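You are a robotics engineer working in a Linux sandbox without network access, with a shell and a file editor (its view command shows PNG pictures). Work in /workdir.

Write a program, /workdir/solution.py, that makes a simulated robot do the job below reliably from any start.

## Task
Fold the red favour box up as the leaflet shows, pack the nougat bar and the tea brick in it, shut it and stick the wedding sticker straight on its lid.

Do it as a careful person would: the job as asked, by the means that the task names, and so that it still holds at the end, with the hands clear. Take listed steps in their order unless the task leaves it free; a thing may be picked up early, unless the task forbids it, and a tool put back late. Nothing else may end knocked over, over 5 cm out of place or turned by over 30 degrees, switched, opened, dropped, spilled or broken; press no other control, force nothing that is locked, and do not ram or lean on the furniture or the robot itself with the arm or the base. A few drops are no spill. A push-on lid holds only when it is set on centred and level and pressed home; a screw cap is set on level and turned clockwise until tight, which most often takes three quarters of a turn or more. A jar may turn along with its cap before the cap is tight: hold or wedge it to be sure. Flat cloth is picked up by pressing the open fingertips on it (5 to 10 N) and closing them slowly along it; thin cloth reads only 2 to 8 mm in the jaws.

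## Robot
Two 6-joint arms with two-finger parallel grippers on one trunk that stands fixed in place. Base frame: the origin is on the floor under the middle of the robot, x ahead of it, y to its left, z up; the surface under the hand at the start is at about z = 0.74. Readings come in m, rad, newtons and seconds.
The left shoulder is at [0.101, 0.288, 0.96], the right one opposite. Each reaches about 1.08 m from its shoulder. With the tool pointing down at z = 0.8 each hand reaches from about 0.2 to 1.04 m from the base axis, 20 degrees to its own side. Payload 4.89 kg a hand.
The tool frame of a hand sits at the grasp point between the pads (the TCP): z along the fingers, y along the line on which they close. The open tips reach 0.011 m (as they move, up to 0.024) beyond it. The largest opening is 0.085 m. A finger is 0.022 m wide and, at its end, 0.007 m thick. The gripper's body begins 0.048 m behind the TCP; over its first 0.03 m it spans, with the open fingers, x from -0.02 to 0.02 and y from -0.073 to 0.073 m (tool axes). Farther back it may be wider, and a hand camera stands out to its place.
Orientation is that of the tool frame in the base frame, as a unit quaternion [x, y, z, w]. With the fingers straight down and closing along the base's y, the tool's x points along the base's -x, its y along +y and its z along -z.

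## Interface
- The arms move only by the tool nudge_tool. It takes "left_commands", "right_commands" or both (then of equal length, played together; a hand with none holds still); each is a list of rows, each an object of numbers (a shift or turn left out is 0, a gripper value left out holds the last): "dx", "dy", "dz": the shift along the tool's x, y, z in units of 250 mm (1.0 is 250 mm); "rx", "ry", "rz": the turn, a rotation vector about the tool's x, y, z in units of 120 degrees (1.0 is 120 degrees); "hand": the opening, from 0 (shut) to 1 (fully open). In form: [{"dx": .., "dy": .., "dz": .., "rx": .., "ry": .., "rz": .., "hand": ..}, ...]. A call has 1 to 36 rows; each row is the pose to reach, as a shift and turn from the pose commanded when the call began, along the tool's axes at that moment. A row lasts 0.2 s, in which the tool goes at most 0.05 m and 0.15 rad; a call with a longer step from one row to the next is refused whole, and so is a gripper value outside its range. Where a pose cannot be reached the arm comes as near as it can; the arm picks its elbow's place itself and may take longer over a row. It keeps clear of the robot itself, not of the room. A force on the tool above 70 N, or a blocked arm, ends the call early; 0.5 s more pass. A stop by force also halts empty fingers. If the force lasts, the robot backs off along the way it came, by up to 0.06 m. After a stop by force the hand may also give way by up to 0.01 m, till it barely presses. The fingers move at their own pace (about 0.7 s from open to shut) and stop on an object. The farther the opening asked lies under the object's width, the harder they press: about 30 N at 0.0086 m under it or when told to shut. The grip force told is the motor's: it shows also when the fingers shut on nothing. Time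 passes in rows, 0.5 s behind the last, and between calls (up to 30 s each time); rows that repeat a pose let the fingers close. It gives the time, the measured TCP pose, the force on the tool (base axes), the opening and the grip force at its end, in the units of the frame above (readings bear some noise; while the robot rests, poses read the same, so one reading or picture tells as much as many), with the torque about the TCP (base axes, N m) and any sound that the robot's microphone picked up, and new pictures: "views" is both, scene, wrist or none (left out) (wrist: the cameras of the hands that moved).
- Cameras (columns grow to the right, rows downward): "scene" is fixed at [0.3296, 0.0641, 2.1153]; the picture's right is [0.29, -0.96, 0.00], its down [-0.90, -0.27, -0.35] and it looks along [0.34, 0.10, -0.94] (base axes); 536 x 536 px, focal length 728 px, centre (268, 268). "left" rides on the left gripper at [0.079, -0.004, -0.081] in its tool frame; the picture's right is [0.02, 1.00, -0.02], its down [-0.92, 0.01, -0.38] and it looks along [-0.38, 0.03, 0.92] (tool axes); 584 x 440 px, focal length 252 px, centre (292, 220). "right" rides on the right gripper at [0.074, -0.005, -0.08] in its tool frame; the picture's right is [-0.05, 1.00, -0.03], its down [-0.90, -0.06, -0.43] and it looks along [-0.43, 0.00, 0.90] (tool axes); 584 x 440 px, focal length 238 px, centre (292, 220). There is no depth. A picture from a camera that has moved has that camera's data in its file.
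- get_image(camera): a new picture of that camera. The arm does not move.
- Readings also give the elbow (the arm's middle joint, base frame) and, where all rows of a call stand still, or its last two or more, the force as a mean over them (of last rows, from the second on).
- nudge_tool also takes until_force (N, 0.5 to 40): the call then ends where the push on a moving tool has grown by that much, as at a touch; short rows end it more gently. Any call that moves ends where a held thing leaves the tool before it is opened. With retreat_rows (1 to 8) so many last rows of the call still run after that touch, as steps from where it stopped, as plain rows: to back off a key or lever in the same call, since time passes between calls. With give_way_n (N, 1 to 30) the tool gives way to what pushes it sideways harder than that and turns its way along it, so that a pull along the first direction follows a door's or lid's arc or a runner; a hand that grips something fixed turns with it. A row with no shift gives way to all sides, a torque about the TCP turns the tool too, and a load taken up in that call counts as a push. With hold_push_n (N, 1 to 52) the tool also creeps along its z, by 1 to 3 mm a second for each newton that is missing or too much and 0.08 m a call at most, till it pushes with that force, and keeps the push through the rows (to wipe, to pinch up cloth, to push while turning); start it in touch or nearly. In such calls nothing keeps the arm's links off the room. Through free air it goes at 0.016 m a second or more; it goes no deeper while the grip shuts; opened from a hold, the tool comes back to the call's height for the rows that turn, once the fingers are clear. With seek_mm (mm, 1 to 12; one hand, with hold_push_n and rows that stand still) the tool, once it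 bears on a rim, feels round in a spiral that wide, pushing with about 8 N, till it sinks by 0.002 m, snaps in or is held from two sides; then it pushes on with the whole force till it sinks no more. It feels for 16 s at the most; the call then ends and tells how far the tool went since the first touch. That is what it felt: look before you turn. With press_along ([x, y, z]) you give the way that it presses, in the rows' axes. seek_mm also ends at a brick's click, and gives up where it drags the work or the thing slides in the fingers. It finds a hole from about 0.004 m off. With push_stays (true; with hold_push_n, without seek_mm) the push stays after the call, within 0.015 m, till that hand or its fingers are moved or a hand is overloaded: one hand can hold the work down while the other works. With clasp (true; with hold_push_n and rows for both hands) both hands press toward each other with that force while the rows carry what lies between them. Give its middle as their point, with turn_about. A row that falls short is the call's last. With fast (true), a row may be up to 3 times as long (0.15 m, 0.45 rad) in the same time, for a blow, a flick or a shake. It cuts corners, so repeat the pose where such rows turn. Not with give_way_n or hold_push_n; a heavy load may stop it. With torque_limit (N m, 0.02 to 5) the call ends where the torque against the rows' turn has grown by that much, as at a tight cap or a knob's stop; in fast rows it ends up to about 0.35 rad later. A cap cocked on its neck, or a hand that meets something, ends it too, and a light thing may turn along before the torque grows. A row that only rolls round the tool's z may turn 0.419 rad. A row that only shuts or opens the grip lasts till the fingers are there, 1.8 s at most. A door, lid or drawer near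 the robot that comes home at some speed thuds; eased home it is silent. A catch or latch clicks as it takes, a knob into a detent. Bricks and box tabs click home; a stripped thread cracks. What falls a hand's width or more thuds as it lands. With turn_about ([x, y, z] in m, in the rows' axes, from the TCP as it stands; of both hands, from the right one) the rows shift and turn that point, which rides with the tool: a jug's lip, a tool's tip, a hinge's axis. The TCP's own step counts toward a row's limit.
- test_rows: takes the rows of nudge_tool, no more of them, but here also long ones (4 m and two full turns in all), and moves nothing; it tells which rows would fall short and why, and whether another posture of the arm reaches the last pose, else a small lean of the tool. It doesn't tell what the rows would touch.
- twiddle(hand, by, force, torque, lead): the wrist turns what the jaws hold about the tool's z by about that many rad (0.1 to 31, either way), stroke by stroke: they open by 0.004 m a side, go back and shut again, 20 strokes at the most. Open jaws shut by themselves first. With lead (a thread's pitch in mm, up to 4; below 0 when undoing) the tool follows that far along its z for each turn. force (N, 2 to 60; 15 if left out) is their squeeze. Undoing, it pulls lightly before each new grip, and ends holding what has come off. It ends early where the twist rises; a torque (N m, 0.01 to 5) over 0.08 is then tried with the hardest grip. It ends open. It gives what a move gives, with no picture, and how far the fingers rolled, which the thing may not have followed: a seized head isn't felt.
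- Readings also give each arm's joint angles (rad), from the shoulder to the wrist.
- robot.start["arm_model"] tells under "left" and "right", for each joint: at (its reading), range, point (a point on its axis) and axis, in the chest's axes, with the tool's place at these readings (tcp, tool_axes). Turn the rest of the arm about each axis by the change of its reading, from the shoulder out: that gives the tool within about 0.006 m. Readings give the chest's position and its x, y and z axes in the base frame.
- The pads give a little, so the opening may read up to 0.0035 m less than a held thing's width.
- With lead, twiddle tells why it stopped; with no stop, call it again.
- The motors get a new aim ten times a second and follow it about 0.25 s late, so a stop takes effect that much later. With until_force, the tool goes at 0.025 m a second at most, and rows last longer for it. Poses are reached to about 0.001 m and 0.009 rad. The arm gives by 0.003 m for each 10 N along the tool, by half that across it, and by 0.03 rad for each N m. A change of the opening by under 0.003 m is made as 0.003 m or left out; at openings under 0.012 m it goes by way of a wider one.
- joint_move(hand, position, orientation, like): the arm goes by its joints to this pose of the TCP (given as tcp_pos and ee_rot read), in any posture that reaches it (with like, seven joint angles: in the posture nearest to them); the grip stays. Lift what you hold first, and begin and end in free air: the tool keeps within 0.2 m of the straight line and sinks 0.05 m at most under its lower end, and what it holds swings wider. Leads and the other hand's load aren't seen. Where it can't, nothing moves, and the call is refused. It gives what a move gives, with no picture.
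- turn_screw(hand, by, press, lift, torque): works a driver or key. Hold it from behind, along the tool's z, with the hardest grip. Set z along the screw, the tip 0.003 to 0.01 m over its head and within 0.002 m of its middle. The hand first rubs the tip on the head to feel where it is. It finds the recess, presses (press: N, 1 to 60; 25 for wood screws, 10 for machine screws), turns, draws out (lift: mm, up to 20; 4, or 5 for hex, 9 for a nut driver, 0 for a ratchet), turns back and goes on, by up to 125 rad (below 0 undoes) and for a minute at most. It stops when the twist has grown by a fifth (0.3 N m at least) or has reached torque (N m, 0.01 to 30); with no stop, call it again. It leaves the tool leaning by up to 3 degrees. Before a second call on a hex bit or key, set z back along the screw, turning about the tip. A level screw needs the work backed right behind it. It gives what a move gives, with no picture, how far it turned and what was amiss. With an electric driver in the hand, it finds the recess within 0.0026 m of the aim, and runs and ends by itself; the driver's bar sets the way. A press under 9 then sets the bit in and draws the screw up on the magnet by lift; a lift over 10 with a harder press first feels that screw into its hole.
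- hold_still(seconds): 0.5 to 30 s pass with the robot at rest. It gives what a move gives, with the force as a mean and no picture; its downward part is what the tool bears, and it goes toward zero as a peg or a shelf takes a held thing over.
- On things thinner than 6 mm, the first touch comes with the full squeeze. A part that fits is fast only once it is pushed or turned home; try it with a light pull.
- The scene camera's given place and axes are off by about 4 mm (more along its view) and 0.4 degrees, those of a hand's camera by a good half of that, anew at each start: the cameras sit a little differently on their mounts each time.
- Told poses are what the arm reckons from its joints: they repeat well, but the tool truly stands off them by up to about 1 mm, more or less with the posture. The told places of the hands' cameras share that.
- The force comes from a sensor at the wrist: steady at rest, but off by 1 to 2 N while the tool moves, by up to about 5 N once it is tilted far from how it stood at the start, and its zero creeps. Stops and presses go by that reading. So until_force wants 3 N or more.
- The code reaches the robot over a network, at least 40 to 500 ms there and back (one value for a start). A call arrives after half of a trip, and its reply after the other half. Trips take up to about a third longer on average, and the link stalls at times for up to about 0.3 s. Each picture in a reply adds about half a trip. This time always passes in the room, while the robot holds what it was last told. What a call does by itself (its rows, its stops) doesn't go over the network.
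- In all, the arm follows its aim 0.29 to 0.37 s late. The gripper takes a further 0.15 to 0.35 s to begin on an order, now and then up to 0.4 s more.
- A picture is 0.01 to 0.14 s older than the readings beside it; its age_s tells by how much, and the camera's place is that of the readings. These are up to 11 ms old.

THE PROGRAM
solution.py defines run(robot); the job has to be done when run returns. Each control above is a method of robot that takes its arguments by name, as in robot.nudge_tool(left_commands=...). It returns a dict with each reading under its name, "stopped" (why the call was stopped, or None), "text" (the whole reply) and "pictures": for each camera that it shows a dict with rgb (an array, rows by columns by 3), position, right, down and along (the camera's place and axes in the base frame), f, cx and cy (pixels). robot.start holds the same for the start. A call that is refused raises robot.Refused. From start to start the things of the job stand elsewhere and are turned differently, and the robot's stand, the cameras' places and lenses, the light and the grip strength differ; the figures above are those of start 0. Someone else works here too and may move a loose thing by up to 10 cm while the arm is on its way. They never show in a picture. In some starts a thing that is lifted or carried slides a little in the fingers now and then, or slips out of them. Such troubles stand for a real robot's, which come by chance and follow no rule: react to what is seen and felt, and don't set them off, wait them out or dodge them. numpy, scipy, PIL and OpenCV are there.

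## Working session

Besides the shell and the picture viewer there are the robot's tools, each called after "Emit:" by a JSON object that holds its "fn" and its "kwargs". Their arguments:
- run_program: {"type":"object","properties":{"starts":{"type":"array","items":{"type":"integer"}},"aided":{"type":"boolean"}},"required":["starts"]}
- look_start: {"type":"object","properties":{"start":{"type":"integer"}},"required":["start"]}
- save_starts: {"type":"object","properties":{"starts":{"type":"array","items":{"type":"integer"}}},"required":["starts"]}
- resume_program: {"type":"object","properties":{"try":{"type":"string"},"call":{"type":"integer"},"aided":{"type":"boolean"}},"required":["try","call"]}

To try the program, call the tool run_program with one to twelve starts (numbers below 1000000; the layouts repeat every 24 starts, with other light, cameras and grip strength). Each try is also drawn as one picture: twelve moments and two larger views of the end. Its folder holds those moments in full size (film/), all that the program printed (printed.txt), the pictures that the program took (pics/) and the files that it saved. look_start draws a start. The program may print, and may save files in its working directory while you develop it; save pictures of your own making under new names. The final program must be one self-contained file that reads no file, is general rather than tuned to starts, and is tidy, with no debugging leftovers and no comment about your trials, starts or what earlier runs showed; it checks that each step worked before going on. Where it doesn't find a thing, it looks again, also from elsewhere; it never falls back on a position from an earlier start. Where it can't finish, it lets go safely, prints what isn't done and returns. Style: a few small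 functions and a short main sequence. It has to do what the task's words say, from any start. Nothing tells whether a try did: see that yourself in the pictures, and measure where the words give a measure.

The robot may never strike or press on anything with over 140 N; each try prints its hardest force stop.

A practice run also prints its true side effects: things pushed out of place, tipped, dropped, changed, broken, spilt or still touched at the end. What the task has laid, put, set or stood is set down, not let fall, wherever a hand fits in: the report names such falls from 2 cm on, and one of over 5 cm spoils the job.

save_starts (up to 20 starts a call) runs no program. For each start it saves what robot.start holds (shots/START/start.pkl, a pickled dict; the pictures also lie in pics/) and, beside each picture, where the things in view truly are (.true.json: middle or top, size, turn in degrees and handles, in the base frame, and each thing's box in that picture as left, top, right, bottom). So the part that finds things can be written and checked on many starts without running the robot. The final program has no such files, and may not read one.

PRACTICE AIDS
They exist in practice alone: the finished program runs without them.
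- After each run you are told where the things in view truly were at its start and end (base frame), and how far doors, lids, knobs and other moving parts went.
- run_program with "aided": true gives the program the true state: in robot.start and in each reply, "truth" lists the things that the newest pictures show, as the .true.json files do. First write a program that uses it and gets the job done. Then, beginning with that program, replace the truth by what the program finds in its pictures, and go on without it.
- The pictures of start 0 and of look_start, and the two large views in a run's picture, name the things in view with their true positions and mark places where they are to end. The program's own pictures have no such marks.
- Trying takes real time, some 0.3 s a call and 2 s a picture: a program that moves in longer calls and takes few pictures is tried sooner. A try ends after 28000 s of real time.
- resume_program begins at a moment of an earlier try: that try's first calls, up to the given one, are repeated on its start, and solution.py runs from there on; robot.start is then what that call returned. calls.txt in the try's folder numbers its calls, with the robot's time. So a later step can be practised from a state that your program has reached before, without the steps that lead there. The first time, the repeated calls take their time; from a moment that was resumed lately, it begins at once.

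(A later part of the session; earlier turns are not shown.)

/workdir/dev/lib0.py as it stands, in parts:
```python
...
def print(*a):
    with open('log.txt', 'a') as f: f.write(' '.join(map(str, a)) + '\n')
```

```bash
cd /workdir && cat src/c_sight.py src/e_pack.py
```

```text
RED = .55
BAR, BAR_ON_EDGE, STICKER, FEEDER = (140, 42, 20), (140, 20, 42), (76, 60, .4), (118, 120, 75)


class View:
    """A picture with its camera's place. The error of that place (a turn and a shift) is learnt from the blank."""

    def __init__(self, picture, error, hands=()):
        rgb = picture['rgb'].astype(np.float32)
        self.place, self.axes = np.array(picture['position']) * 1000, np.array([picture[k] for k in ('right', 'down', 'along')])
        self.f, self.centre, self.error = picture['f'], np.array([picture['cx'], picture['cy']]) - .5, error
        r, g, b = np.log(rgb + 8).transpose(2, 0, 1)
        self.colour = np.dstack([r - g, b - g, g / 4])
        self.redness, self.paint, self.light = r - g, rgb[..., 0] - 1.2 * rgb[..., 1], rgb[..., 1]
        self.hidden = np.zeros(g.shape, np.uint8)
        for part in (part for hand in hands for part in hand.parts()):
            part = part[self.depth(part) > 12]
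            if len(part) > 2:
                cv2.fillConvexPoly(self.hidden, cv2.convexHull(np.int32(self.pixels(part))), 1)

    def depth(self, points):
        return (points - self.place) @ self.axes[2]

    def pixels(self, points):
        a, b, c = np.radians(self.error[:3])
        seen = (points - self.place) @ (self.axes.T @ [[1, c, -b], [-c, 1, a], [b, -a, 1]]) + self.error[3:]
        return self.centre + self.f * seen[..., :2] / np.maximum(seen[..., 2:], 1)

    def rays(self, pixels):
        return (pixels - self.centre) / self.f @ self.axes[:2] + self.axes[2]

    def point(self, pixel, height):
        """The point at this height that shows at this pixel."""
        aim = np.array(pixel, float)
        for _ in range(3):
            ray = self.rays(aim)
            point = self.place + ray * (height - self.place[2]) / ray[2]
            aim += pixel - self.pixels(point)
        return point

    def from_above(self, image, frame, half, cell):
        """The image laid on the frame's plane: rows along x, columns along y."""
        x, y = np.meshgrid(*[np.arange(-(h // cell), h // cell + 1) * cell for h in half], indexing='ij')
        return sample(image, self.pixels(frame.world(np.dstack([x, y, 0 * x]))))

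    def shown(self, shape):
        """The shape's faces that are turned to the camera: index of the first corner, corners, normal, colour."""
        first, axes = 0, shape.axes
        for corners, normal, painted in shape.faces():
            corners, normal = shape.origin + corners @ axes.T, axes @ normal
            if (corners[0] - self.place) @ normal < 0 and self.depth(corners).min() > 12:
                yield first, corners, normal, painted
            first += len(corners)

    def edges(self, shape, step=5):
        """Points at which the shape's colour should end: two corners, the share between them, the way out."""
        faces, ends, shares, outs, at = list(self.shown(shape)), [], [], [], []
        for first, corners, _, _ in (face for face in faces if face[3]):
            ring = self.pixels(corners)
            turn = np.sign(cv2.contourArea(np.float32(ring), True))
            for i, j in zip(range(len(ring)), np.roll(range(len(ring)), -1)):
                run = ring[j] - ring[i]
                count = int(min(np.linalg.norm(corners[j] - corners[i]) / step, np.linalg.norm(run) / 2))
                for share in (np.arange(count) + .5) / max(count, 1):
                    ends.append((first + i, first + j))
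                    shares.append(share)
                    at.append(ring[i] + share * run)
                    outs.append(turn * unit([run[1], -run[0]]))
        ends, shares, outs, at = np.int32(ends).reshape(-1, 2), np.array(shares), np.reshape(outs, (-1, 2)), np.reshape(at, (-1, 2))
        if not len(at):
            return ends, shares, outs
        probes = np.stack([at - 1.5 * outs, at + 1.5 * outs])
        rays, nearest, colour = self.rays(probes), np.full(probes.shape[:2], np.inf), np.zeros(probes.shape[:2], bool)
        for _, corners, normal, painted in faces:
            depth = (corners[0] - self.place) @ normal / np.minimum(rays @ normal, -1e-9)
            hit = inside(probes, self.pixels(corners)) & (depth < nearest)
            nearest[hit], colour[hit] = depth[hit], painted
        keep = colour[0] & ~colour[1] & (sample(1 - self.hidden, probes, cv2.BORDER_CONSTANT) > 0).all(0)
        return ends[keep], shares[keep], outs[keep]

    def profiles(self, image, at, outs, reach):
        """The image across each edge point, from inside to outside, in half pixels."""
        across = at[:, None] + outs[:, None] * np.arange(-reach, reach + .25, .5)[:, None]
        return sum(sample(image, across + k * outs[:, None, ::-1] * [1, -1]) for k in (-1.5, 0, 1.5)) / 3


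def sample(image, pixels, border=cv2.BORDER_REPLICATE):
    return cv2.remap(image, np.float32(pixels), None, cv2.INTER_LINEAR, borderMode=border)


def inside(points, ring):
    (x, y), a, b = np.moveaxis(points[..., None, :], -1, 0), ring.T, np.roll(ring, 1, 0).T
    crossing = ((a[1] > y) != (b[1] > y)) & (x < a[0] + (y - a[1]) * (b[0] - a[0]) / (b[1] - a[1] + 1e-9))
    return crossing.sum(-1) % 2 == 1


def red_edge(profile):
    """How sharp the step out of red card is along a profile, and how surely it is one."""
    paint, redness = profile('paint'), profile('redness')
    return paint[:, 2:-6] - paint[:, 6:-2], np.clip((redness[:, :-8] - redness[:, 8:] - .1) / .3, 0, 1)


def white_edge(profile):
    light = profile('light')
    return light[:, 2:-6] - light[:, 6:-2], np.clip(np.log((light[:, :-8] + 8) / (light[:, 8:] + 8)) / .4 - .5, 0, 1)


def any_edge(profile):
    colour = profile('colour')
    sharp, broad = (np.linalg.norm(d, axis=2) for d in (colour[:, 2:-6] - colour[:, 6:-2], colour[:, :-8] - colour[:, 8:]))
    return sharp, np.clip((broad - .04) / .08, 0, 1)


def corners_of(shape):
    return shape.world(np.concatenate([face[0] for face in shape.faces()]))


def along_edges(corners, ends, shares):
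    return corners[ends[:, 0]] + (corners[ends[:, 1]] - corners[ends[:, 0]]) * shares[:, None]


def measure(view, shape, corners, kind, within):
    """Seeks each edge of the shape within so many mm; gives the points, where they show, and how surely."""
    ends, shares, outs = view.edges(shape)
    if not len(ends):
        return ends, shares, outs, shares, shares
    points = along_edges(corners, ends, shares)
    at, reach = view.pixels(points), np.clip(within * view.f / view.depth(points), 1.5, 40)
    most = np.ceil(reach.max())
    sharp, sure = kind(lambda name: view.profiles(getattr(view, name), at, outs, most + 2))
    offsets = np.arange(-most, most + .25, .5)
    strength = np.maximum(sharp, 0) * sure
    best = (np.sqrt(strength) * np.maximum(1 - (offsets / (reach[:, None] + .5)) ** 4, 0)).argmax(1)
    weights = strength ** 2 * (abs(offsets - offsets[best, None]) <= 1) + 1e-9
    found = (at * outs).sum(1) + (weights * offsets).sum(1) / weights.sum(1)
    return ends, shares, outs, found, sure[np.arange(len(best)), best]


def support(views, shape, kind, within=1.5):
    """How many of the shape's edge points show where they should, and how many should show."""
    corners = corners_of(shape)
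    sure = np.concatenate([measure(view, shape, corners, kind, within)[4] for view in views])
    return sure.sum(), len(sure)


def fit(views, shape, kind, unknowns, ranges=(12, 7, 4, 2.5)):
    """Moves the unknowns, each (holder, key, spread), till the shape's edges lie on those in the pictures."""
    def misses(corners):
        return np.concatenate([found - (view.pixels(along_edges(corners, ends, shares)) * outs).sum(1)
                               for view, (ends, shares, outs, found, _) in zip(views, seen)])

    spreads, moved = np.array([spread for _, _, spread in unknowns], float), np.zeros(len(unknowns))
    for within in ranges:
        corners = corners_of(shape)
        seen = [measure(view, shape, corners, kind, within) for view in views]
        miss, sure, slopes = misses(corners), np.concatenate([s[4] for s in seen]), []
        for holder, key, _ in unknowns:
            holder[key] += .01
            slopes.append((miss - misses(corners_of(shape))) / .01)
            holder[key] -= .01
        slopes, step = np.array(slopes), 0 * moved
        for scale in np.geomspace(within, .7, 10):
            weighted = slopes * sure / (1 + ((miss - step @ slopes) / scale) ** 2) ** 2 / 6
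            step = np.linalg.solve(weighted @ slopes.T + np.diag(spreads ** -2), weighted @ miss - moved / spreads ** 2)
        moved += step
        for (holder, key, _), change in zip(unknowns, step):
            holder[key] += change


def placing(shape, spread=10):
    return [(shape.origin, 0, spread), (shape.origin, 1, spread), (vars(shape), 'yaw', spread / 2)]


def seek_box(view, box, yaws):
    """Puts the box where its shape covers the most red, unless it covers about as much where it is."""
    red = np.pad(np.float32((view.redness > RED) - .5) * (1 - view.hidden), 100)

    def match(yaw):
        shape = np.zeros_like(red)
        for _, corners, _, _ in view.shown(Box(box.origin, yaw, (box.L, box.W, box.H), box.folds)):
            cv2.fillPoly(shape, [np.int32(view.pixels(corners) + 100.5)], 1)
        x, y, w, h = cv2.boundingRect(np.uint8(shape))
        cover = cv2.matchTemplate(red, shape[y:y + h, x:x + w], cv2.TM_CCORR) / shape.sum() + .5
        _, most, _, where = cv2.minMaxLoc(cover)
        return most, yaw, cover[y, x], np.subtract(where, (x, y))

    here = match(box.yaw)[2]
    most, yaw, _, shift = max(map(match, yaws))
    if most > here + .15:
        box.origin, box.yaw = view.point(view.pixels(box.origin) + shift, box.origin[2]), yaw
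    return most


def find_blank(view, table):
    box = Box((750, 0, table), 0, (190, 113, 63))
    count, labels, stats, middles = cv2.connectedComponentsWithStats(np.uint8(cv2.blur(view.redness, (5, 5)) > RED))
    if count < 2:
        return None
    largest = 1 + stats[1:, cv2.CC_STAT_AREA].argmax()
    middle, best = view.point(middles[largest], table), (0,)
    shape = np.zeros((151, 151), np.float32)
    for corners, _, _ in box.faces():
        cv2.fillPoly(shape, [np.int32(corners[:, 1::-1] / 4 + 75.5)], 1)
    for yaw in range(-90, 90, 3):
        frame = Frame(middle, yaw)
        red = np.float32(view.from_above(view.redness, frame, (460, 460), 4) > RED)
        _, most, _, (column, row) = cv2.minMaxLoc(cv2.matchTemplate(red, shape, cv2.TM_CCORR) / shape.sum())
        best = max(best, (most, yaw, frame.world([4 * row - 160, 4 * column - 160, 0])))
    if best[0] < .7:
        return None
    _, box.yaw, box.origin = best
    fit([view], box, red_edge, placing(box) + [(vars(box), key, 8) for key in 'LWH'], (20, 12, 7, 4))
    return box


def find_table_edge(view, box):
    """A frame on the table's front edge, x into the table."""
    def step(yaw):
        frame = Frame(box.origin, yaw)
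        colour = view.from_above(view.colour, frame, (400, 480), 4)[:90]
        steps = np.median(np.linalg.norm(colour[4:] - colour[:-4], axis=2), axis=1)
        return steps.max(), yaw, frame.world((4 * steps.argmax() - 392) * X)

    strength, yaw, place = max(map(step, range(-45, 46)))
    return Frame(place, yaw) if strength > .08 else Frame(box.world(-box.W * .8 * X), box.yaw)


def bar_candidates(view, middle, half, size):
    """The places about the middle, which lies under the bar, that look most like one: (score, bar)."""
    cell, found = 3, []
    long, wide = round(size[0] / 2 / cell), round(size[1] / 2 / cell)
    for yaw in range(-150, 30, 5):
        frame = Frame(middle + size[2] * Z, yaw)
        colour = view.from_above(view.colour, frame, (half, half), cell)
        side, end, whole = (cv2.blur(colour, window) for window in ((3, long), (2 * wide - 1, 3), (2 * wide - 1, long)))
        steps, reddest = [], 0
        for a in (1, -1):
            inner = np.roll(whole, a * long // 2, 0)
            steps.append(np.linalg.norm(np.roll(end, a * (long - 2), 0) - np.roll(end, a * (long + 3), 0), axis=2))
            for b in (1, -1):
                rim, outer = (np.roll(side, (a * long // 2, b * k), (0, 1)) for k in (wide - 2, wide + 3))
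                steps.append(np.minimum(np.linalg.norm(rim - outer, axis=2), np.linalg.norm(inner - outer, axis=2)))
                reddest = np.maximum(reddest, rim[..., 0])
        score = np.min(steps, 0) ** .7 * np.mean(steps, 0) ** .3 * (reddest < .75)
        for _ in range(3):
            _, most, _, (column, row) = cv2.minMaxLoc(score)
            place = frame.world([cell * (row - half // cell), cell * (column - half // cell), -size[2] / 2])
            found.append((most, Block(place, yaw, size)))
            cv2.circle(score, (column, row), 12, 0, -1)
    kept = []
    for most, bar in sorted(found, key=lambda entry: -entry[0]):
        if all((abs(other.local(bar.origin))[:2] > (90, 35)).any() for _, other in kept):
            kept.append((most, bar))
    return kept


def seek_sticker(view, middle, half):
    """The bright sticker on the dark top of its feeder, about this point of the table: (score, sticker)."""
    pattern = np.full((57, 53), .6, np.float32)
    pattern[13:52, 6:47], pattern[5:30, 16:37] = 0, 1

    def match(yaw):
        frame = Frame(middle + FEEDER[2] * Z, yaw)
        light = np.log(np.maximum(view.from_above(view.light, frame, (half, half), 3), 70))
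        _, most, _, (column, row) = cv2.minMaxLoc(cv2.matchTemplate(light, pattern, cv2.TM_CCOEFF_NORMED))
        return most, Block(frame.world([3 * (row + 17 - half // 3), 3 * (column + 26 - half // 3), 0]), yaw, STICKER)

    return max(map(match, range(-90, 90, 5)), key=lambda entry: entry[0])


class Job:
    """The robot's hands, and what its cameras have found."""

    def __init__(self, robot):
        self.robot, readings = robot, dict(robot.start)
        self.hand = {side: Hand(robot, side, readings) for side in SIDES}
        self.errors = {camera: np.zeros(6) for camera in ('scene', 'left', 'right')}
        self.box = self.edge = None

    def view(self, camera):
        picture = self.robot.get_image(camera=camera)['pictures'][camera]
        return View(picture, self.errors[camera], self.hand.values())

    def outlooks(self, side):
        """The scene as it shows now; then, with that hand elsewhere, the scene and what the hand sees."""
        yield self.view('scene')
        hand, back = self.hand[side], (self.hand[side].tip(WORLD), self.hand[side].axes(WORLD))
        for x, y in ((420, 480), (700, 480), (720, 250)):
            hand.move(WORLD, ((*back[0][:2], 1030),), ((x, side * y, 1030), tool(0, -15), 85), STILL)
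            views = self.view('scene'), self.view(hand.name)
            hand.move(WORLD, ((*back[0][:2], 1030), back[1]), back)
            yield from views

    def find(self, what, side, seek):
        for view in self.outlooks(side):
            found = seek(view)
            if found:
                return found
        raise Trouble(f'{what} is not to be seen')

    def survey(self):
        """Finds the blank, feels the table's height, and learns the blank's size and the cameras' errors."""
        for side, hand in self.hand.items():
            hand.move(WORLD, ((400, side * 400, 960), tool(), 85))
        self.box = box = self.find('the box', LEFT, lambda view: find_blank(view, 740))
        views = [self.view('scene')]
        for side, hand in self.hand.items():
            for pose in (((0, side * 130, 150), tool(0, -10)), ((10, side * 90, 90), tool(-90 * side, -15))):
                hand.move(box, pose, STILL, STILL)
                views.append(self.view(hand.name))
            hand.move(box, ((-60, side * 200, 130), tool(0, -5)))
        hand = max(self.hand.values(), key=lambda hand: hand.slack(box, Z, tool()))
        hand.move(box, (70 * Z, tool(), 0), (25 * Z,))
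        check(hand.touch(box, -45 * Z, 4), 'the table is not under the hand')
        hand.push(box, -Z, 4, *[STILL] * 4, push_stays=True)
        box.origin = views[0].point(views[0].pixels(box.origin), hand.tip(WORLD)[2] - CARD)
        hand.move(box, (60 * Z,), ((-60, hand.side * 200, 130),))
        cameras = [(error, k, (.4, .4, .4, 4, 4, 8)[k] * (1 if name == 'scene' else .6))
                   for name, error in self.errors.items() for k in range(6)]
        fit(views, box, red_edge, placing(box, 30) + [(vars(box), key, 8) for key in 'LWH'] + cameras, (30, 20, 12, 7, 4, 2.5))
        self.edge = find_table_edge(views[0], box)

    def look(self, *flaps, swing=0):
        """Finds how the box now lies and how these flaps stand; the first may be off by up to swing."""
        box, views = self.box, [self.view(camera) for camera in self.errors]
        seek_box(views[0], box, box.yaw + np.arange(-40, 41, 8))
        if swing:
            fit(views, box, red_edge, placing(box, 6), (10, 5))

            def shows(angle):
                box.folds[flaps[0]] = angle
                seen, due = support(views, box, red_edge)
                return seen - .3 * due

            box.folds[flaps[0]] = max(box.folds[flaps[0]] + span(-swing, swing, 4), key=shows)
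        folds = [(box.folds, flap, 10 if flap in flaps else 1.5) for flap in box.folds]
        fit(views, box, red_edge, placing(box, 6) + folds, (4, 2.5) if swing else (12, 7, 4, 2.5))

    def angle(self, flap, about, swing=35):
        self.box.folds[flap] = about
        self.look(flap, swing=swing)
        return self.box.folds[flap]

    def loose_bars(self, count):
        """So many bars on the table, the pink one first."""
        def seek(view):
            bars = []
            for size in (BAR, BAR_ON_EDGE):
                bars += [bar for score, bar in bar_candidates(view, self.edge.world([250, 200, 0]), 540, size)
                         if score > .15 and 0 < self.edge.local(bar.origin)[0] < 500 and not self.in_box(bar)
                         and all(np.linalg.norm(bar.origin - other.origin) > 40 for other in bars)]
                if len(bars) >= count:
                    return sorted(bars[:count], key=lambda bar: -view.from_above(view.redness, bar, (50, 9), 3).mean())

        return self.find('a bar', LEFT, seek)

    def in_box(self, bar):
        return (abs(self.box.local(bar.origin))[:2] < (self.box.W / 2, self.box.L / 2)).all()

    def bar_near(self, bar):
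        """The bar as the left hand sees it from close by, or None if it is no longer there."""
        view = self.view('left')
        for score, near in bar_candidates(view, bar.origin - bar.size[2] / 2 * Z, 150, bar.size):
            if score > .1 and np.linalg.norm(near.origin - bar.origin) < 30:
                fit([view], near, any_edge, placing(near), (6, 4, 2.5))
                return near

    def sticker(self):
        def seek(view):
            score, sticker = seek_sticker(view, self.edge.world([250, -250, 0]), 480)
            return score > .55 and sticker

        return self.find('the sticker', RIGHT, seek)

    def sticker_near(self, sticker):
        view = self.view('right')
        score, near = seek_sticker(view, sticker.origin - FEEDER[2] * Z, 160)
        if score > .5:
            fit([view], near, white_edge, placing(near), (8, 4, 2))
            return near


def round_the_lid(job, bar, height):
    """The way between the left end of the box and a bar."""
    box = job.box
    (x, y, _), clear = box.local(bar.origin), box.L / 2 + 125
    return [((-35, clear, height),), ((min(x, 170), max(y, clear), height),)]


def pick_bar(job, count):
    """Takes one of so many loose bars across its middle; gives the hand's lean along it, or None."""
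    box, hand = job.box, job.hand[LEFT]
    bar = job.loose_bars(count)[0]
    way = round_the_lid(job, bar, 125)
    hand.move(box, *way)
    hand.move(bar, (70 * Z, hand.within_reach(bar, 0 * Z, tool()), 85), (45 * Z,), STILL)
    bar = job.bar_near(bar)
    if not bar:
        return hand.move(box, *way[::-1])
    axes, depth = hand.within_reach(bar, 0 * Z, tool()), bar.size[2] / 2 - 12
    hand.move(bar, ((depth + 27) * Z, axes, bar.size[1] + 18))
    hand.move(bar, (depth * Z,), (None, None, bar.size[1] - 12), *[STILL] * 5, step=10)
    hand.shift(bar, 35 * Z, step=10)
    return np.degrees(np.arcsin(axes[0, 2]))


def set_bar_down(job, pitch, x, lean):
    box, hand = job.box, job.hand[LEFT]
    axes = rot(Y, lean) @ tool(-90, 0, pitch)
    near, far = round_the_lid(job, Frame(hand.tip(WORLD)), 45)
    hand.move(box, far, (*near, tool(-90, 0, pitch)), step=20)
    job.rep('carried', 'l', [1])
    hand.move(box, ((-35, box.L / 2 + 110, box.H + 35),), ((-35, 0, box.H + 35), axes), step=20)
    job.rep('over', 'l', [1])
    along = 0
    hand.move(box, ((-10, -along, box.H + 10),), ((x, -along, 38),), step=10)
    hand.touch(box, -30 * Z, 4)
    job.rep('down', 'sl', [1])
    hand.move(box, (hand.tip(box) + Z, None, 47), *[STILL] * 4)
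    hand.move(box, ((x + 25 * sin(lean), -along, 45),), ((-25, 0, box.H + 25),), step=10)
    job.rep('laid', 'sl', [1])


def push_bar_back(job):
    box, hand = job.box, job.hand[LEFT]
    hand.move(box, ((-25, 0, box.H + 20), tool(-90, 10), 0), STILL, STILL, ((-25, 0, 30),), ((-27, 0, 15),), step=15)
    hand.move(box, ((box.W / 2 - 50, 0, 15), tool(-90, -6)), step=5, turn=3)
    hand.move(box, ((-8, 0, 30),), ((-25, 0, box.H + 25),), step=15)


def pack(job):
    box, hand = job.box, job.hand[LEFT]
    change_hands(job, RIGHT)
    for count, x, lean in ((2, 3, -4), (1, -14 - .5 * (box.W - 107), 10)):
        for _ in range(4):
            pitch = pick_bar(job, count)
            if pitch is not None:
                break
        check(hand.width > 35, 'the bar is not in the hand')
        set_bar_down(job, pitch, x, lean)
        if count == 2:
            push_bar_back(job)
            job.rep('pushed', 'sl', [1])
        hand.move(box, ((-45, 30, 120),))
        stand_by(job, LEFT)
    job.look('lid', 'tuck')


def peel_sticker(job):
    """Pinches the end that overhangs the feeder and peels the rest off upward."""
    box, hand = job.box, job.hand[RIGHT]
    for _ in range(4):
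        sticker = job.sticker()
        hand.move(sticker, ((-50, 0, 70), tool(45, -25), 85), ((-10, 0, 50), tool(90, -25)), STILL)
        sticker = job.sticker_near(sticker)
        if sticker:
            break
        stand_by(job, RIGHT)
    check(sticker, 'the sticker is not to be seen')
    hand.move(sticker, ((-55, 0, 16), tool(90, -58), 30))
    hand.move(sticker, ((-50, 0, 7),), ((-25, 0, 7),), STILL, (None, None, 0), *[STILL] * 6, step=8)
    job.rep('pinched', 'r', [-1])
    hand.move(sticker, ((-17, 0, 22), tool(90, -52)), ((-10, 0, 41),), step=2, turn=3)
    hand.move(sticker, ((-15, 0, 75),), step=5)


def stick_on(job):
    """Sets the sticker's far edge on the lid, lays it down, and presses it on all over."""
    box, hand, other = job.box, job.hand[RIGHT], job.hand[LEFT]
    peel_sticker(job)
    job.look()
    spot = Frame(box.world([0, -20, box.H + 1]), box.yaw)
    hand.move(spot, ((-15, 0, 85), tool(90, -66)), step=15)
    hand.move(spot, ((-11, 0, 55),), *[((38 - 62.5 * cos(a), 0, 62.5 * sin(a)),) for a in span(38, 9, 4)], step=5)
    other.move(spot, ((28, 40, 50), other.within_reach(spot, 28 * X, tool(-90, 0, 15)), 0))
    bear_on(other, spot, 28 * X, None, 0, 12)
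    hand.move(spot, (hand.tip(spot) + [2, 0, 4], None, 12), STILL, STILL, STILL)
    hand.shift(spot, -33 * X, step=1.5)
    hand.shift(spot, [-20, -120, 90])
    other.shift(spot, 15 * Z)
    for x in (28, 9, -9, -28):
        for y in (-15, 15):
            other.move(spot, ((x, y, 8), other.within_reach(spot, (x, y, 0), tool(-90))), ((x, y, 2),))
            other.push(spot, -Z, 12, *[STILL] * 8)
            other.shift(spot, 12 * Z)
    stand_by(job, LEFT)
    job.look('lid')


def main(robot):
    job = Job(robot)
    job.survey()
    fold_box(job)
    pack(job)
    shut_lid(job, nearer_hand(job))
    job.hand[RIGHT].move(job.box, ((-150, -230, 150), tool(0, -25), 85))
    stick_on(job)
```

```bash
cd /workdir && cat dev/spy.py; cat mkd.sh lg.sh off.sh; ./lg.sh runs/044_start8; ls runs/044_start8
```

```text
import pickle, sys, copy, time
np.set_printoptions(precision=1, suppress=True, linewidth=200)
def log(*a, to='log.txt'):
    with open(to, 'a') as f: f.write(' '.join(map(str, a)) + '\n')
NAMES = {'front wall': ('wall', -1), 'back wall': ('wall', 1), 'lid': 'lid', 'tuck flap': 'tuck'}
SHORT = {('wall', -1): 'F', ('wall', 1): 'B', 'lid': 'lid', 'tuck': 'tuck'}
for _n, _s in (('left', 1), ('right', -1)):
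    for _k, _f, _a in (('front ear', ('ear', -1), 'fe'), ('back ear', ('ear', 1), 'be'), ('outer wall', ('outer',), 'o'), ('wall top', ('rim',), 't'), ('inner wall', ('inner',), 'i'), ('lid wing', ('wing',), 'w')):
        NAMES[f'{_n} {_k}'] = (*_f, _s); SHORT[(*_f, _s)] = _n[0].upper() + _a
def caller(skip=()):
    f = sys._getframe(2)
    while f.f_code.co_name in ('f', 'nudge', 'move', 'shift', 'touch', 'push', 'press', 'grip', 'wait', 'view', 'look', 'angle', '<listcomp>', *skip): f = f.f_back
    return f'{f.f_code.co_name}:{f.f_lineno}'
class Spy:
    def __init__(s, robot):
        s.r = robot; s.start = robot.start; s.Refused = robot.Refused; s.n = 0; s.T = {}; s.note(robot.start); s.job = None
    def note(s, o):
        for k in o.get('truth') or []: s.T[k['name'].replace('red favour box ', '')] = dict(k, n=s.n)
    def __getattr__(s, name):
        def f(**kw):
            s.n += 1
            o = getattr(s.r, name)(**kw)
            if o.get('pictures'): s.note(o); s.pic = list(o['pictures'].values())[0]
            st = o.get('stopped') or ''; who = caller()
            if st and TOUCHED not in st and (LOST not in st or 'bar' in who or 'stick' in who): log(f'  #{s.n} {who} stopped:', st[:110])
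            for l in o.get('text', '').split('\n'):
                if any(w in l.lower() for w in ('heard', 'short', 'crack')): log(f'  #{s.n} {who}', l[:160])
            if name == 'nudge_tool' and s.job.box:
                h = s.job.hand[1 if 'left_commands' in kw else -1]; h.readings.update(o); B = s.job.box
                log(f'#{s.n} {who}', "%s:%.0f,%.0f,%.1f f%.0f,%.0f,%.0f g%.1f" % (h.name[0], *h.tip(B), *h.force(B), h.width), 'T' * (TOUCHED in st) + 'L' * (LOST in st), to='trace.txt')
            return o
        return f
PlainJob = Job
class Job(PlainJob):
    FIX = True
    def __init__(s, robot):
        super().__init__(Spy(robot)); s.robot.job = s; s.kept = []; s.was = {}; s.trueH = None
    def view(s, camera):
        v = super().view(camera); p = s.robot.pic
        s.kept.append(dict({k: p[k] for k in p if k != 'rgb'}, camera=camera, png=cv2.imencode('.png', p['rgb'])[1], hidden=cv2.imencode('.png', v.hidden)[1]))
        return v
    def state(s): return copy.deepcopy(dict(box=vars(s.box) if s.box else None, errors=s.errors, edge=vars(s.edge) if s.edge else None, n=s.robot.n))
    def restore(s, path):
        d = pickle.load(open(path, 'rb'))['after']; s.box = Box(Z, 0, Z); vars(s.box).update(d['box']); s.errors = d['errors']; s.edge = Frame(**d['edge']); s.robot.n = d['n']
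        s.hand[1].wait(.5)
        for h in s.hand.values(): h.gap = h.width if h.width > 4 else 0
    def fresh(s, n0): return {k: v for k, v in s.robot.T.items() if v['n'] > n0}
    def record(s, name, fn, *args, **kw):
        s.kept = []; before = s.state(); out = None
        try: out = fn(*args, **kw)
        finally:
            T = s.fresh(before['n'])
            pickle.dump(dict(before=before, after=s.state(), args=[vars(a) if isinstance(a, Frame) else a for a in args], kw=kw, pics=s.kept, T=T, allT=s.robot.T,
                             hands={d: (h.tip(WORLD), h.axes(WORLD), h.width) for d, h in s.hand.items()}), open(f'{s.robot.n:04d}_{name}.pkl', 'wb'))
        return out, T
    def true_pose(s, T):
        b = T['red favour box']; yaw = (b['yaw'] + 180) % 180 - 90
        if 'left outer wall' in T and 'right outer wall' in T:
            d = np.subtract(T['left outer wall']['pivot'], T['right outer wall']['pivot']); yaw = np.degrees(np.arctan2(-d[0], d[1]))
        return np.array(b['centre']) * 1000 - 1.5 * Z, yaw, b['tilt']
    def changes(s, T, flaps=()):
        now = {NAMES[k]: v['now'] for k, v in T.items() if k in NAMES}
        out = [f'{SHORT[k]}={v:.0f}' for k, v in now.items() if k not in flaps and abs(v - s.was.get(k, 0)) > 4]
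        s.was.update({k: v for k, v in now.items() if k in flaps or abs(v - s.was.get(k, 0)) > 4})
        return now, ' '.join(sorted(out))
    def survey(s):
        _, T = s.record('survey', super().survey); B = s.box
        if T:
            o, yaw, _ = s.true_pose(T); P = lambda k: np.array(T[k]['pivot']) * 1000
            H = np.mean([np.linalg.norm(P(a + ' wall top') - P(a + ' outer wall')) for a in ('left', 'right') if a + ' wall top' in T and a + ' outer wall' in T])
            log('survey err', B.origin - o, f'{B.yaw - yaw:.1f}', 'LWH', np.array([B.L, B.W, B.H]), np.array([B.L, B.W, B.H]) - [*np.array(T['red favour box']['size'][:2]) * 1000, H])
        else: log('survey', B.origin, f'{B.yaw:.1f}', np.array([B.L, B.W, B.H]))
    def look(s, *flaps, **kw):
        B = s.box; was = Frame(B.origin, B.yaw)
        out, T = s.record('look', super().look, *flaps, **kw); now, ch = s.changes(T, flaps); t = []
        d = was.local(B.origin)
        if np.hypot(*d[:2]) > 2.5 or abs(B.yaw - was.yaw) > 1.2: t.append('mv %.0f,%.0f/%.0f' % (*d[:2], B.yaw - was.yaw))
        if 'red favour box' in T:
            o, yaw, tilt = s.true_pose(T); e = -B.local(o); bad = np.hypot(*e[:2]) > 3 or abs(B.yaw - yaw) > 1.6
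            if np.hypot(*e[:2]) > 1.5 or abs(B.yaw - yaw) > .9: t.append('err %.1f,%.1f/%.1f' % (*e[:2], B.yaw - yaw) + '!!' * int(bad))
            if tilt or e[2] < -1.6: t.append(f'tilt{tilt}/z{-e[2]:.0f}')
            if bad and s.FIX: B.origin[:2], B.yaw = o[:2], yaw
        for k in flaps:
            bad = k in now and abs(B.folds[k] - now[k]) > 7
            t.append(f'{SHORT[k]}={B.folds[k]:.0f}' + (f'({now[k]:.0f})' if k in now else '') + '!!' * int(bad))
            if bad and s.FIX: B.folds[k] = now[k]
        if t or ch: log(f'#{s.robot.n}', caller().split(':')[0], *t, '|' * bool(ch), ch)
        return out
    def rep(s, tag, cams='', hands=()):
        n0 = s.robot.n; B = s.box
        if s.robot.T: s.record('rep', lambda tag: [s.view({'s': 'scene', 'l': 'left', 'r': 'right'}[c]) for c in cams], tag)
        T = s.fresh(n0); t = []
        if 'red favour box' in T:
            o, yaw, tilt = s.true_pose(T); e = B.local(o)
            if np.linalg.norm(e) > 2.5 or abs(yaw - B.yaw) > 1.2: t.append('box %.0f,%.0f,%.0f/%.0f/%d' % (*e, yaw - B.yaw, tilt))
        for k in ('nougat bar', 'tea brick', 'wedding sticker'):
            if k in T and np.linalg.norm(np.array(T[k]['centre']) * 1000 - s.hand[hands[0]].tip(WORLD)) < 110 and tag not in ('pressed', 'shut', 'held'):
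                t.append('%s %.0f,%.0f,%.0f/%.0f/%d' % (k[0], *B.local(np.array(T[k]['centre']) * 1000), (T[k]['yaw'] - B.yaw) % 180 - 90, T[k]['tilt']))
        log(f' #{s.robot.n}', tag, *["%.0f,%.0f,%.0f f%.0f,%.0f,%.0f g%.0f" % (*h.tip(B), *h.force(B), h.width) for h in (s.hand[d] for d in hands)], *t, s.changes(T)[1])
    def compare(s, what, found, T, names, add=0):
        for f in found:
            c = [(np.linalg.norm(np.array(T[k]['centre']) * 1000 - f.origin), k) for k in names if k in T] if f else []
            if not c: log(f'#{s.robot.n}', what, f and f.origin.round()); continue
            k = min(c)[1]; e = -f.local(np.array(T[k]['centre']) * 1000); a = (f.yaw - T[k]['yaw'] - add + 90) % 180 - 90
            if 'near' in what or np.linalg.norm(e) > 9 or abs(a) > 7: log(f'#{s.robot.n}', what, k[:3], 'err', e, f'{a:.1f}')
    def loose_bars(s, *a):
        out, T = s.record('bars', super().loose_bars, *a); s.compare('bars', out, T, ('nougat bar', 'tea brick')); return out
    def bar_near(s, *a):
        out, T = s.record('barnear', super().bar_near, *a); s.compare('bar near', [out], T, ('nougat bar', 'tea brick')); return out
    def sticker(s):
        out, T = s.record('sticker', super().sticker); s.compare('sticker', [out], T, ('wedding sticker',), 90); return out
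    def sticker_near(s, *a):
        out, T = s.record('stnear', super().sticker_near, *a); s.compare('sticker near', [out], T, ('wedding sticker',), 90); return out
def run(robot):
    t0 = time.time()
    try:
        main(robot); log('DONE', round(time.time() - t0))
    except Exception as e:
        import traceback
        log('EXC', repr(e), [f'{f.name}:{f.lineno}' for f in traceback.extract_tb(e.__traceback__)][2:])
#!/bin/bash
# development build: the sources plus the spy
cd /workdir; cat src/[a-e]_*.py dev/spy.py "$@" > solution.py; python3 -m py_compile solution.py
#!/bin/bash
d=${1:-$(/workdir/last.sh)}; echo $d; sed -E 's/ [A-Za-z]+=-?0\.[0-9]\b//g' $d/log.txt
#!/bin/bash
# runs a python snippet (stdin) with the given sources loaded
cd /workdir; ( cat src/a_motion.py src/b_box.py dev/col.py "$@"; echo; echo 'np.set_printoptions(precision=1,suppress=True,linewidth=200)'; cat ) > /tmp/off_$$.py; python3 /tmp/off_$$.py; rm /tmp/off_$$.py
runs/044_start8
survey err [-0.3 -0.7 -0.9] 0.0 LWH [180.8 108.4  66.9] [ 1.8  0.4 -0.3]
#20 bars tea err [ 12.1 -51.5  -0.4] 8.0
#46 take_front_wall F=43(43)  
#57 slide_blank F=89(88)  
#81 raise_back_wall B=52  
#92 overfold_wall B=86(85) | Lbe=-11 Rbe=-11
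#104 overfold_wall F=87(87) | Lfe=-10 Rfe=-10
#109 fold_ears Lfe=-10(-10)  
#116 fold_ears Lfe=80(78)  
#119 fold_ears Lbe=-14(-11)  
#127 fold_ears mv -6,0/2 Lbe=93(94)  
#140 fold_ears Rfe=-10(-10)  
#147 fold_ears Rfe=80(79)  
#150 fold_ears Rbe=-15(-11)  
#158 fold_ears Rbe=88(88) | Rfe=74
#171 fold_side | B=80 F=83 Rfe=62
#189 raise_outer_wall Li=34(36)  
#204 fold_side Lo=40 Li=16(34)!!  
 #210 pressed -6,78,71 f-3,-2,34 g0 Lbe=114 Lfe=107 Li=16 Lo=93 Lt=80
 #218 shut 2,86,24 f-0,-3,-2 g9 box 1,0,6/0/1 Lbe=90 Lfe=90 Li=113 Lt=66
#228 fold_side mv 17,5/-10 Lo=93(52)!! F=79(79) B=80 | Lfe=79 Li=70 Lt=36
EXC Trouble('a side wall does not hold') ['fold_box:1109', 'fold_side:1045', 'check:24']
0018_survey.pkl
0019_sticker.pkl
0020_bars.pkl
0028_look.pkl
0046_look.pkl
0057_look.pkl
0081_look.pkl
0092_look.pkl
0104_look.pkl
0109_look.pkl
0116_look.pkl
0119_look.pkl
0127_look.pkl
0140_look.pkl
0147_look.pkl
0150_look.pkl
0158_look.pkl
0171_look.pkl
0189_look.pkl
0204_look.pkl
0210_rep.pkl
0218_rep.pkl
0228_look.pkl
calls.txt
film
film.png
log.txt
pics
printed.txt
solution.py
trace.txt
```

```bash
cd /workdir && sed -n '/^#17[0-9]/,$p' runs/044_start8/trace.txt; ls runs/044_start8/pics | tail -20; cat dev/col.py | head -80; cat mont.py
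```

```text
#172 raise_outer_wall:965 l:1,200,110.3 f-0,-1,0 g0.0 
#173 lift_flap:736 l:1,219,11.7 f-0,-1,1 g0.0 
#174 lift_flap:737 l:0,220,3.0 f-1,0,2 g0.0 T
#175 lift_flap:739 l:-0,246,0.5 f-1,-1,0 g0.0 
#176 lift_flap:740 l:0,245,-0.0 f-0,-0,0 g0.0 
#177 lift_flap:741 l:-0,240,0.1 f0,1,1 g0.0 T
#178 lift_flap:742 l:-1,240,0.1 f-2,2,2 g0.0 T
#179 lift_flap:743 l:-0,240,0.2 f-0,13,5 g0.0 
#180 lift_flap:747 l:0,238,13.8 f-1,13,1 g0.0 
#181 lift_flap:747 l:0,229,37.7 f-0,11,5 g0.0 
#182 lift_flap:747 l:0,210,56.8 f1,6,8 g0.0 
#183 lift_flap:747 l:-1,186,58.1 f-1,1,1 g0.0 
#185 lift_flap:751 l:-1,182,64.2 f-1,0,-0 g0.0 
#186 raise_outer_wall:967 l:-0,204,82.0 f-1,-1,0 g70.1 
#190 pinch:755 l:-0,164,46.9 f1,-0,1 g3.2 
#191 raise_outer_wall:975 l:0,102,113.3 f-2,0,-5 g3.2 
#192 raise_outer_wall:976 l:-0,102,116.9 f1,-0,1 g50.4 
#193 raise_outer_wall:977 l:0,122,155.9 f0,-1,0 g50.4 
#194 let_go:681 r:-23,-32,5.6 f0,0,0 g0.0 
#195 let_go:682 r:-23,-31,110.8 f-0,-0,-0 g0.0 
#196 hold_side_flap:688 r:-10,-185,110.3 f-0,0,0 g55.2 
#197 bear_on:675 r:0,-186,17.5 f-0,0,0 g55.2 
#198 bear_on:676 r:0,-186,4.0 f-0,0,2 g55.6 T
#199 bear_on:677 r:1,-186,1.8 f-8,-1,45 g60.4 
#200 bear_on:677 r:1,-186,1.3 f-7,1,44 g61.9 
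#201 bear_on:677 r:0,-185,1.3 f-7,0,43 g61.6 
#205 crease_rim:988 l:-6,196,76.4 f1,-1,1 g0.0 
#206 crease_rim:989 l:-7,88,82.4 f0,1,4 g0.0 
#207 crease_rim:990 l:-6,87,71.8 f-4,0,24 g0.0 
#208 crease_rim:991 l:-6,78,70.6 f-3,-2,34 g0.0 
#211 crease_rim:993 l:-7,164,70.7 f1,-1,0 g0.0 
#212 roll_inner_wall:1005 l:-3,148,91.2 f1,-1,-0 g54.8 
#213 roll_inner_wall:1006 l:3,74,23.8 f0,-2,2 g35.5 
#214 roll_inner_wall:1009 l:3,77,15.6 f0,-2,1 g30.4 L
#215 roll_inner_wall:1009 l:3,77,15.7 f-0,-2,0 g30.4 
#216 roll_inner_wall:1010 l:2,86,23.6 f-0,-3,-2 g9.2 
#219 roll_inner_wall:1014 l:3,86,24.3 f1,-2,0 g24.4 
#220 roll_inner_wall:1015 l:2,85,88.8 f0,-7,-3 g25.6 
#221 press_tabs_home:1020 l:6,86,88.2 f29,-20,1 g71.2 
#222 press_tabs_home:1021 l:7,85,86.2 f3,-6,-1 g58.8 T
#223 press_tabs_home:1022 l:6,82,73.1 f-6,-9,39 g0.0 
#224 press_tabs_home:1023 l:6,86,87.7 f1,-1,0 g0.0 
#225 stand_by:714 l:-19,135,125.3 f1,-1,-0 g85.2 
234_scene.json
234_scene.png
235_left.json
235_left.png
236_right.json
236_right.png
241_scene.json
241_scene.png
242_left.json
242_left.png
250_scene.json
250_scene.png
251_left.json
251_left.png
259_scene.json
259_scene.png
260_left.json
260_left.png
261_right.json
261_right.png
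# offline clearance checker
import functools, json, glob
@functools.lru_cache(None)
def cloud(gap):
    P=[]; lab=[]; sh=tip_reach(0)-tip_reach(gap)
    def ring(b,x0,x1,y0,y1,name,full=False):
        xs,ys=span(x0,x1,3),span(y0,y1,3)
        for x in xs:
            for y in ys:
                if full or x in(xs[0],xs[-1]) or y in(ys[0],ys[-1]): P.append((x,y,-b)); lab.append(name)
    for b in span(0,105,2.5):
        o=np.interp(b,[0,3,7,20,37,47,53],[4,6.5,9,12,21,29,31])+gap/2 if b<=53 else np.interp(b,[53,88-sh*1.5,95-sh,105],[31+gap/2,64+gap*.11,67+gap*.07,45])
        w=np.interp(b,[0,20,40,55,60,105],[11,11,13.5,13.5,19.5,20])
        i=gap/2 if b<=38 else (min(gap/2+4,np.interp(b,[45,75],[gap/2+4,4])) if b<72-sh else 0)
        for s in(1,-1): ring(b,-w,w,s*i,s*o,('tip' if b<8 else 'pad' if b<=25 else 'knuckle' if b<56 else 'link')+'+-'[s<0],b==0 or abs(b-73+sh)<2)
    for b in span(105-sh,320,5):
        r=np.interp(b+sh,[105,125],[25,39])
        for a in span(0,360,7): P.append((r*cos(a),39*sin(a),-b)); lab.append('wrist')
    for b in span(105,135,3): ring(b-sh,65,97,-25,20,'camera',b==105)
    for b in span(135,160,5): ring(b-sh,35,75,-8,8,'bracket')
    for b in span(96,138,4): ring(b-sh,-57,-30,-20,20,'plug',b==96)
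    return np.array(P),np.array(lab)
def poly_dist(Q,O):
    A,B=O,np.roll(O,-1,0); d=B-A
    t=np.clip(((Q[:,None]-A)*d).sum(-1)/(d*d).sum(-1),0,1)
    D=np.linalg.norm(Q[:,None]-A-t[...,None]*d,axis=-1).min(1)
    y=Q[:,1:2]; cross=((A[:,1]>y)!=(B[:,1]>y))&(Q[:,0:1]<A[:,0]+(y-A[:,1])*d[:,0]/(d[:,1]+1e-12))
    return np.where(cross.sum(1)%2==1,0,D)
def clearance(box,tip,axes,gap,within=8):
    P,lab=cloud(round(gap)); P=P@axes.T+tip; out={}
    for n,(p,A,O) in box.panels().items():
        Q=(P-p)@A.T; m=(abs(Q[:,2])<25)&(Q[:,:2]>O.min(0)-within).all(1)&(Q[:,:2]<O.max(0)+within).all(1)
        if not m.any(): continue
        Q=Q[m]; e=poly_dist(Q[:,:2],O); d=np.hypot(e,np.maximum(abs(Q[:,2])-1.5,0)); k=d.argmin()
        if d[k]<within: out[n]=f'{d[k]:.0f} {lab[m][k]}' if d[k]>0 else f'HIT{(d==0).sum()} '+'/'.join(sorted(set(lab[m][d==0])))
    k=P[:,2].argmin()
    if P[k,2]<3: out['table']=f'{P[k,2]:.0f} {lab[k]}'
    return '; '.join(f"{n if isinstance(n,str) else n[0]+''.join('+-'[v<0] for v in n[1:])} {v}" for n,v in out.items())
NAMES={'front wall':('wall',-1),'back wall':('wall',1),'lid':'lid','tuck flap':'tuck'}
for _n,_s in(('left',1),('right',-1)):
    NAMES.update({_n+' front ear':('ear',-1,_s),_n+' back ear':('ear',1,_s),_n+' outer wall':('outer',_s),_n+' wall top':('rim',_s),_n+' inner wall':('inner',_s),_n+' lid wing':('wing',_s)})
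def load_pic(f):
    c=json.load(open(f[:-4]+'.json')); c['rgb']=cv2.imread(f)[...,::-1].copy(); return c
def proj(c,P):
    d=np.asarray(P)-np.array(c['position'])*1000; z=d@c['along']
    return np.stack([c['cx']+c['f']*(d@c['right'])/z,c['cy']+c['f']*(d@c['down'])/z],-1)
def draw(c,box,sc=2,pts=None):
    im=cv2.resize(c['rgb'][...,::-1],None,fx=sc,fy=sc,interpolation=cv2.INTER_CUBIC)
    if box:
      for n,(p,A,O) in box.panels().items():
        W=box.world(p+O@A[:2])
        if ((W-np.array(c['position'])*1000)@c['along']).min()>5: cv2.polylines(im,[(proj(c,W)*sc*16).astype(np.int32)],True,(255,255,0),1,cv2.LINE_AA,4)
    if pts is not None:
        for u in proj(c,pts)*sc: cv2.circle(im,(int(u[0]),int(u[1])),0,(0,255,0),-1)
    return im
def follow(box,name,way,a0,n=3):
    a=a0
    for p,q in zip(way,way[1:]):
        for t in np.arange(1,n+1)/n:
            tip=np.add(p[0],t*np.subtract(q[0],p[0])); ax=p[1]@Rotation.from_rotvec(Rotation.from_matrix(p[1].T@q[1]).as_rotvec()*t).as_matrix()
            key=name if isinstance(name,str) else name[0]+''.join('+-'[v<0] for v in name[1:])
            while True:
                box.folds[name]=a; c=clearance(box,tip,ax,p[2]+t*(q[2]-p[2]),7)
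                if key+' HIT' not in c or a>179: break
                a+=2
            if t==1 or 'HIT' in c: print(a,tip,c)
import sys,glob
from PIL import Image, ImageDraw
out=sys.argv[1]; cols=int(sys.argv[2]); sc=float(sys.argv[3]); fs=sys.argv[4:]
ims=[Image.open(f).convert('RGB') for f in fs]
w=int(max(i.width for i in ims)*sc); h=int(max(i.height for i in ims)*sc)
W=Image.new('RGB',(cols*w,((len(ims)+cols-1)//cols)*h))
for k,im in enumerate(ims):
    im=im.resize((int(im.width*sc),int(im.height*sc)),Image.BICUBIC); ImageDraw.Draw(im).text((3,3),fs[k].split('/')[-1],fill=(255,255,0))
    W.paste(im,((k%cols)*w,(k//cols)*h))
W.save(out)
```

```bash
cd /workdir && python3 mont.py v/a.png 2 1.2 runs/044_start8/pics/242_left.png runs/044_start8/pics/251_left.png && python3 - <<'E'
import pickle
d=pickle.load(open('runs/044_start8/0218_rep.pkl','rb'))
for k,v in d['T'].items():
    if 'left' in k or k=='red favour box': print(k,{a:b for a,b in v.items() if a not in('name','box')})
E
```

```text
red favour box {'centre': [0.694, 0.067, 0.751], 'size': [0.179, 0.108, 0.003], 'yaw': -81.0, 'tilt': 1, 'foot_top_z': [0.749, 0.754], 'n': 218}
left inner wall {'centre': [0.681, 0.149, 0.79], 'handles': [[0.681, 0.149, 0.764]], 'moves': 'turns', 'axis': [0.99, 0.15, 0.0], 'pivot': [0.682, 0.148, 0.823], 'now': 113.4, 'shut_open': [90.0, 0.0], 'n': 218}
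left wall top {'centre': [0.681, 0.151, 0.821], 'moves': 'turns', 'axis': [0.99, 0.15, 0.0], 'pivot': [0.681, 0.154, 0.82], 'now': 66.5, 'shut_open': [90.0, 0.0], 'n': 218}
left front ear {'centre': [0.646, 0.146, 0.788], 'handles': [[0.664, 0.149, 0.787]], 'moves': 'turns', 'axis': [0.15, 0.04, -0.99], 'pivot': [0.622, 0.143, 0.787], 'now': 89.6, 'shut_open': [90.0, 0.0], 'n': 218}
left outer wall {'centre': [0.681, 0.155, 0.787], 'moves': 'turns', 'axis': [0.99, 0.15, 0.0], 'pivot': [0.68, 0.155, 0.753], 'now': 90.0, 'shut_open': [90.0, 0.0], 'n': 218}
left back ear {'centre': [0.716, 0.157, 0.788], 'handles': [[0.698, 0.154, 0.787]], 'moves': 'turns', 'axis': [0.16, 0.01, 0.99], 'pivot': [0.74, 0.161, 0.787], 'now': 89.6, 'shut_open': [90.0, 0.0], 'n': 217}
```

View /workdir/v/a.png

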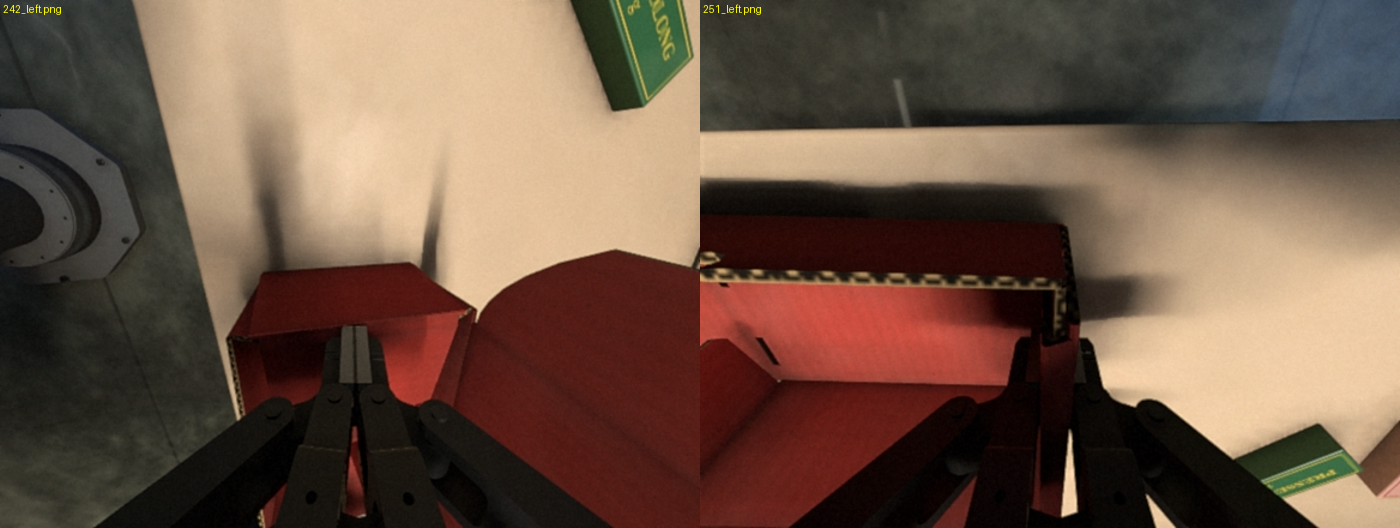

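```bash
cd /workdir && ls runs; grep -l -i click runs/*/log.txt runs/*/printed.txt | head -30
```

```text
003_start0
004_start22
005_start22
006_start22
007_start22
008_start22
009_start22
010_start22
011_start22
012_start22
013_start22
014_start22
015_start22
016_start22
017_start22
018_start22
019_start7
020_start7
021_start7
022_start7
023_start7
024_start7
025_start7
026_start7
027_start7
028_start7
029_start7
030_start7
031_start7
032_start7
033_start7
034_start7
035_start7
036_start7
037_start7
038_start7
039_start7
040_start7
041_start7
042_start7
043_start7
044_start8
runs/037_start7/log.txt
runs/039_start7/log.txt
```

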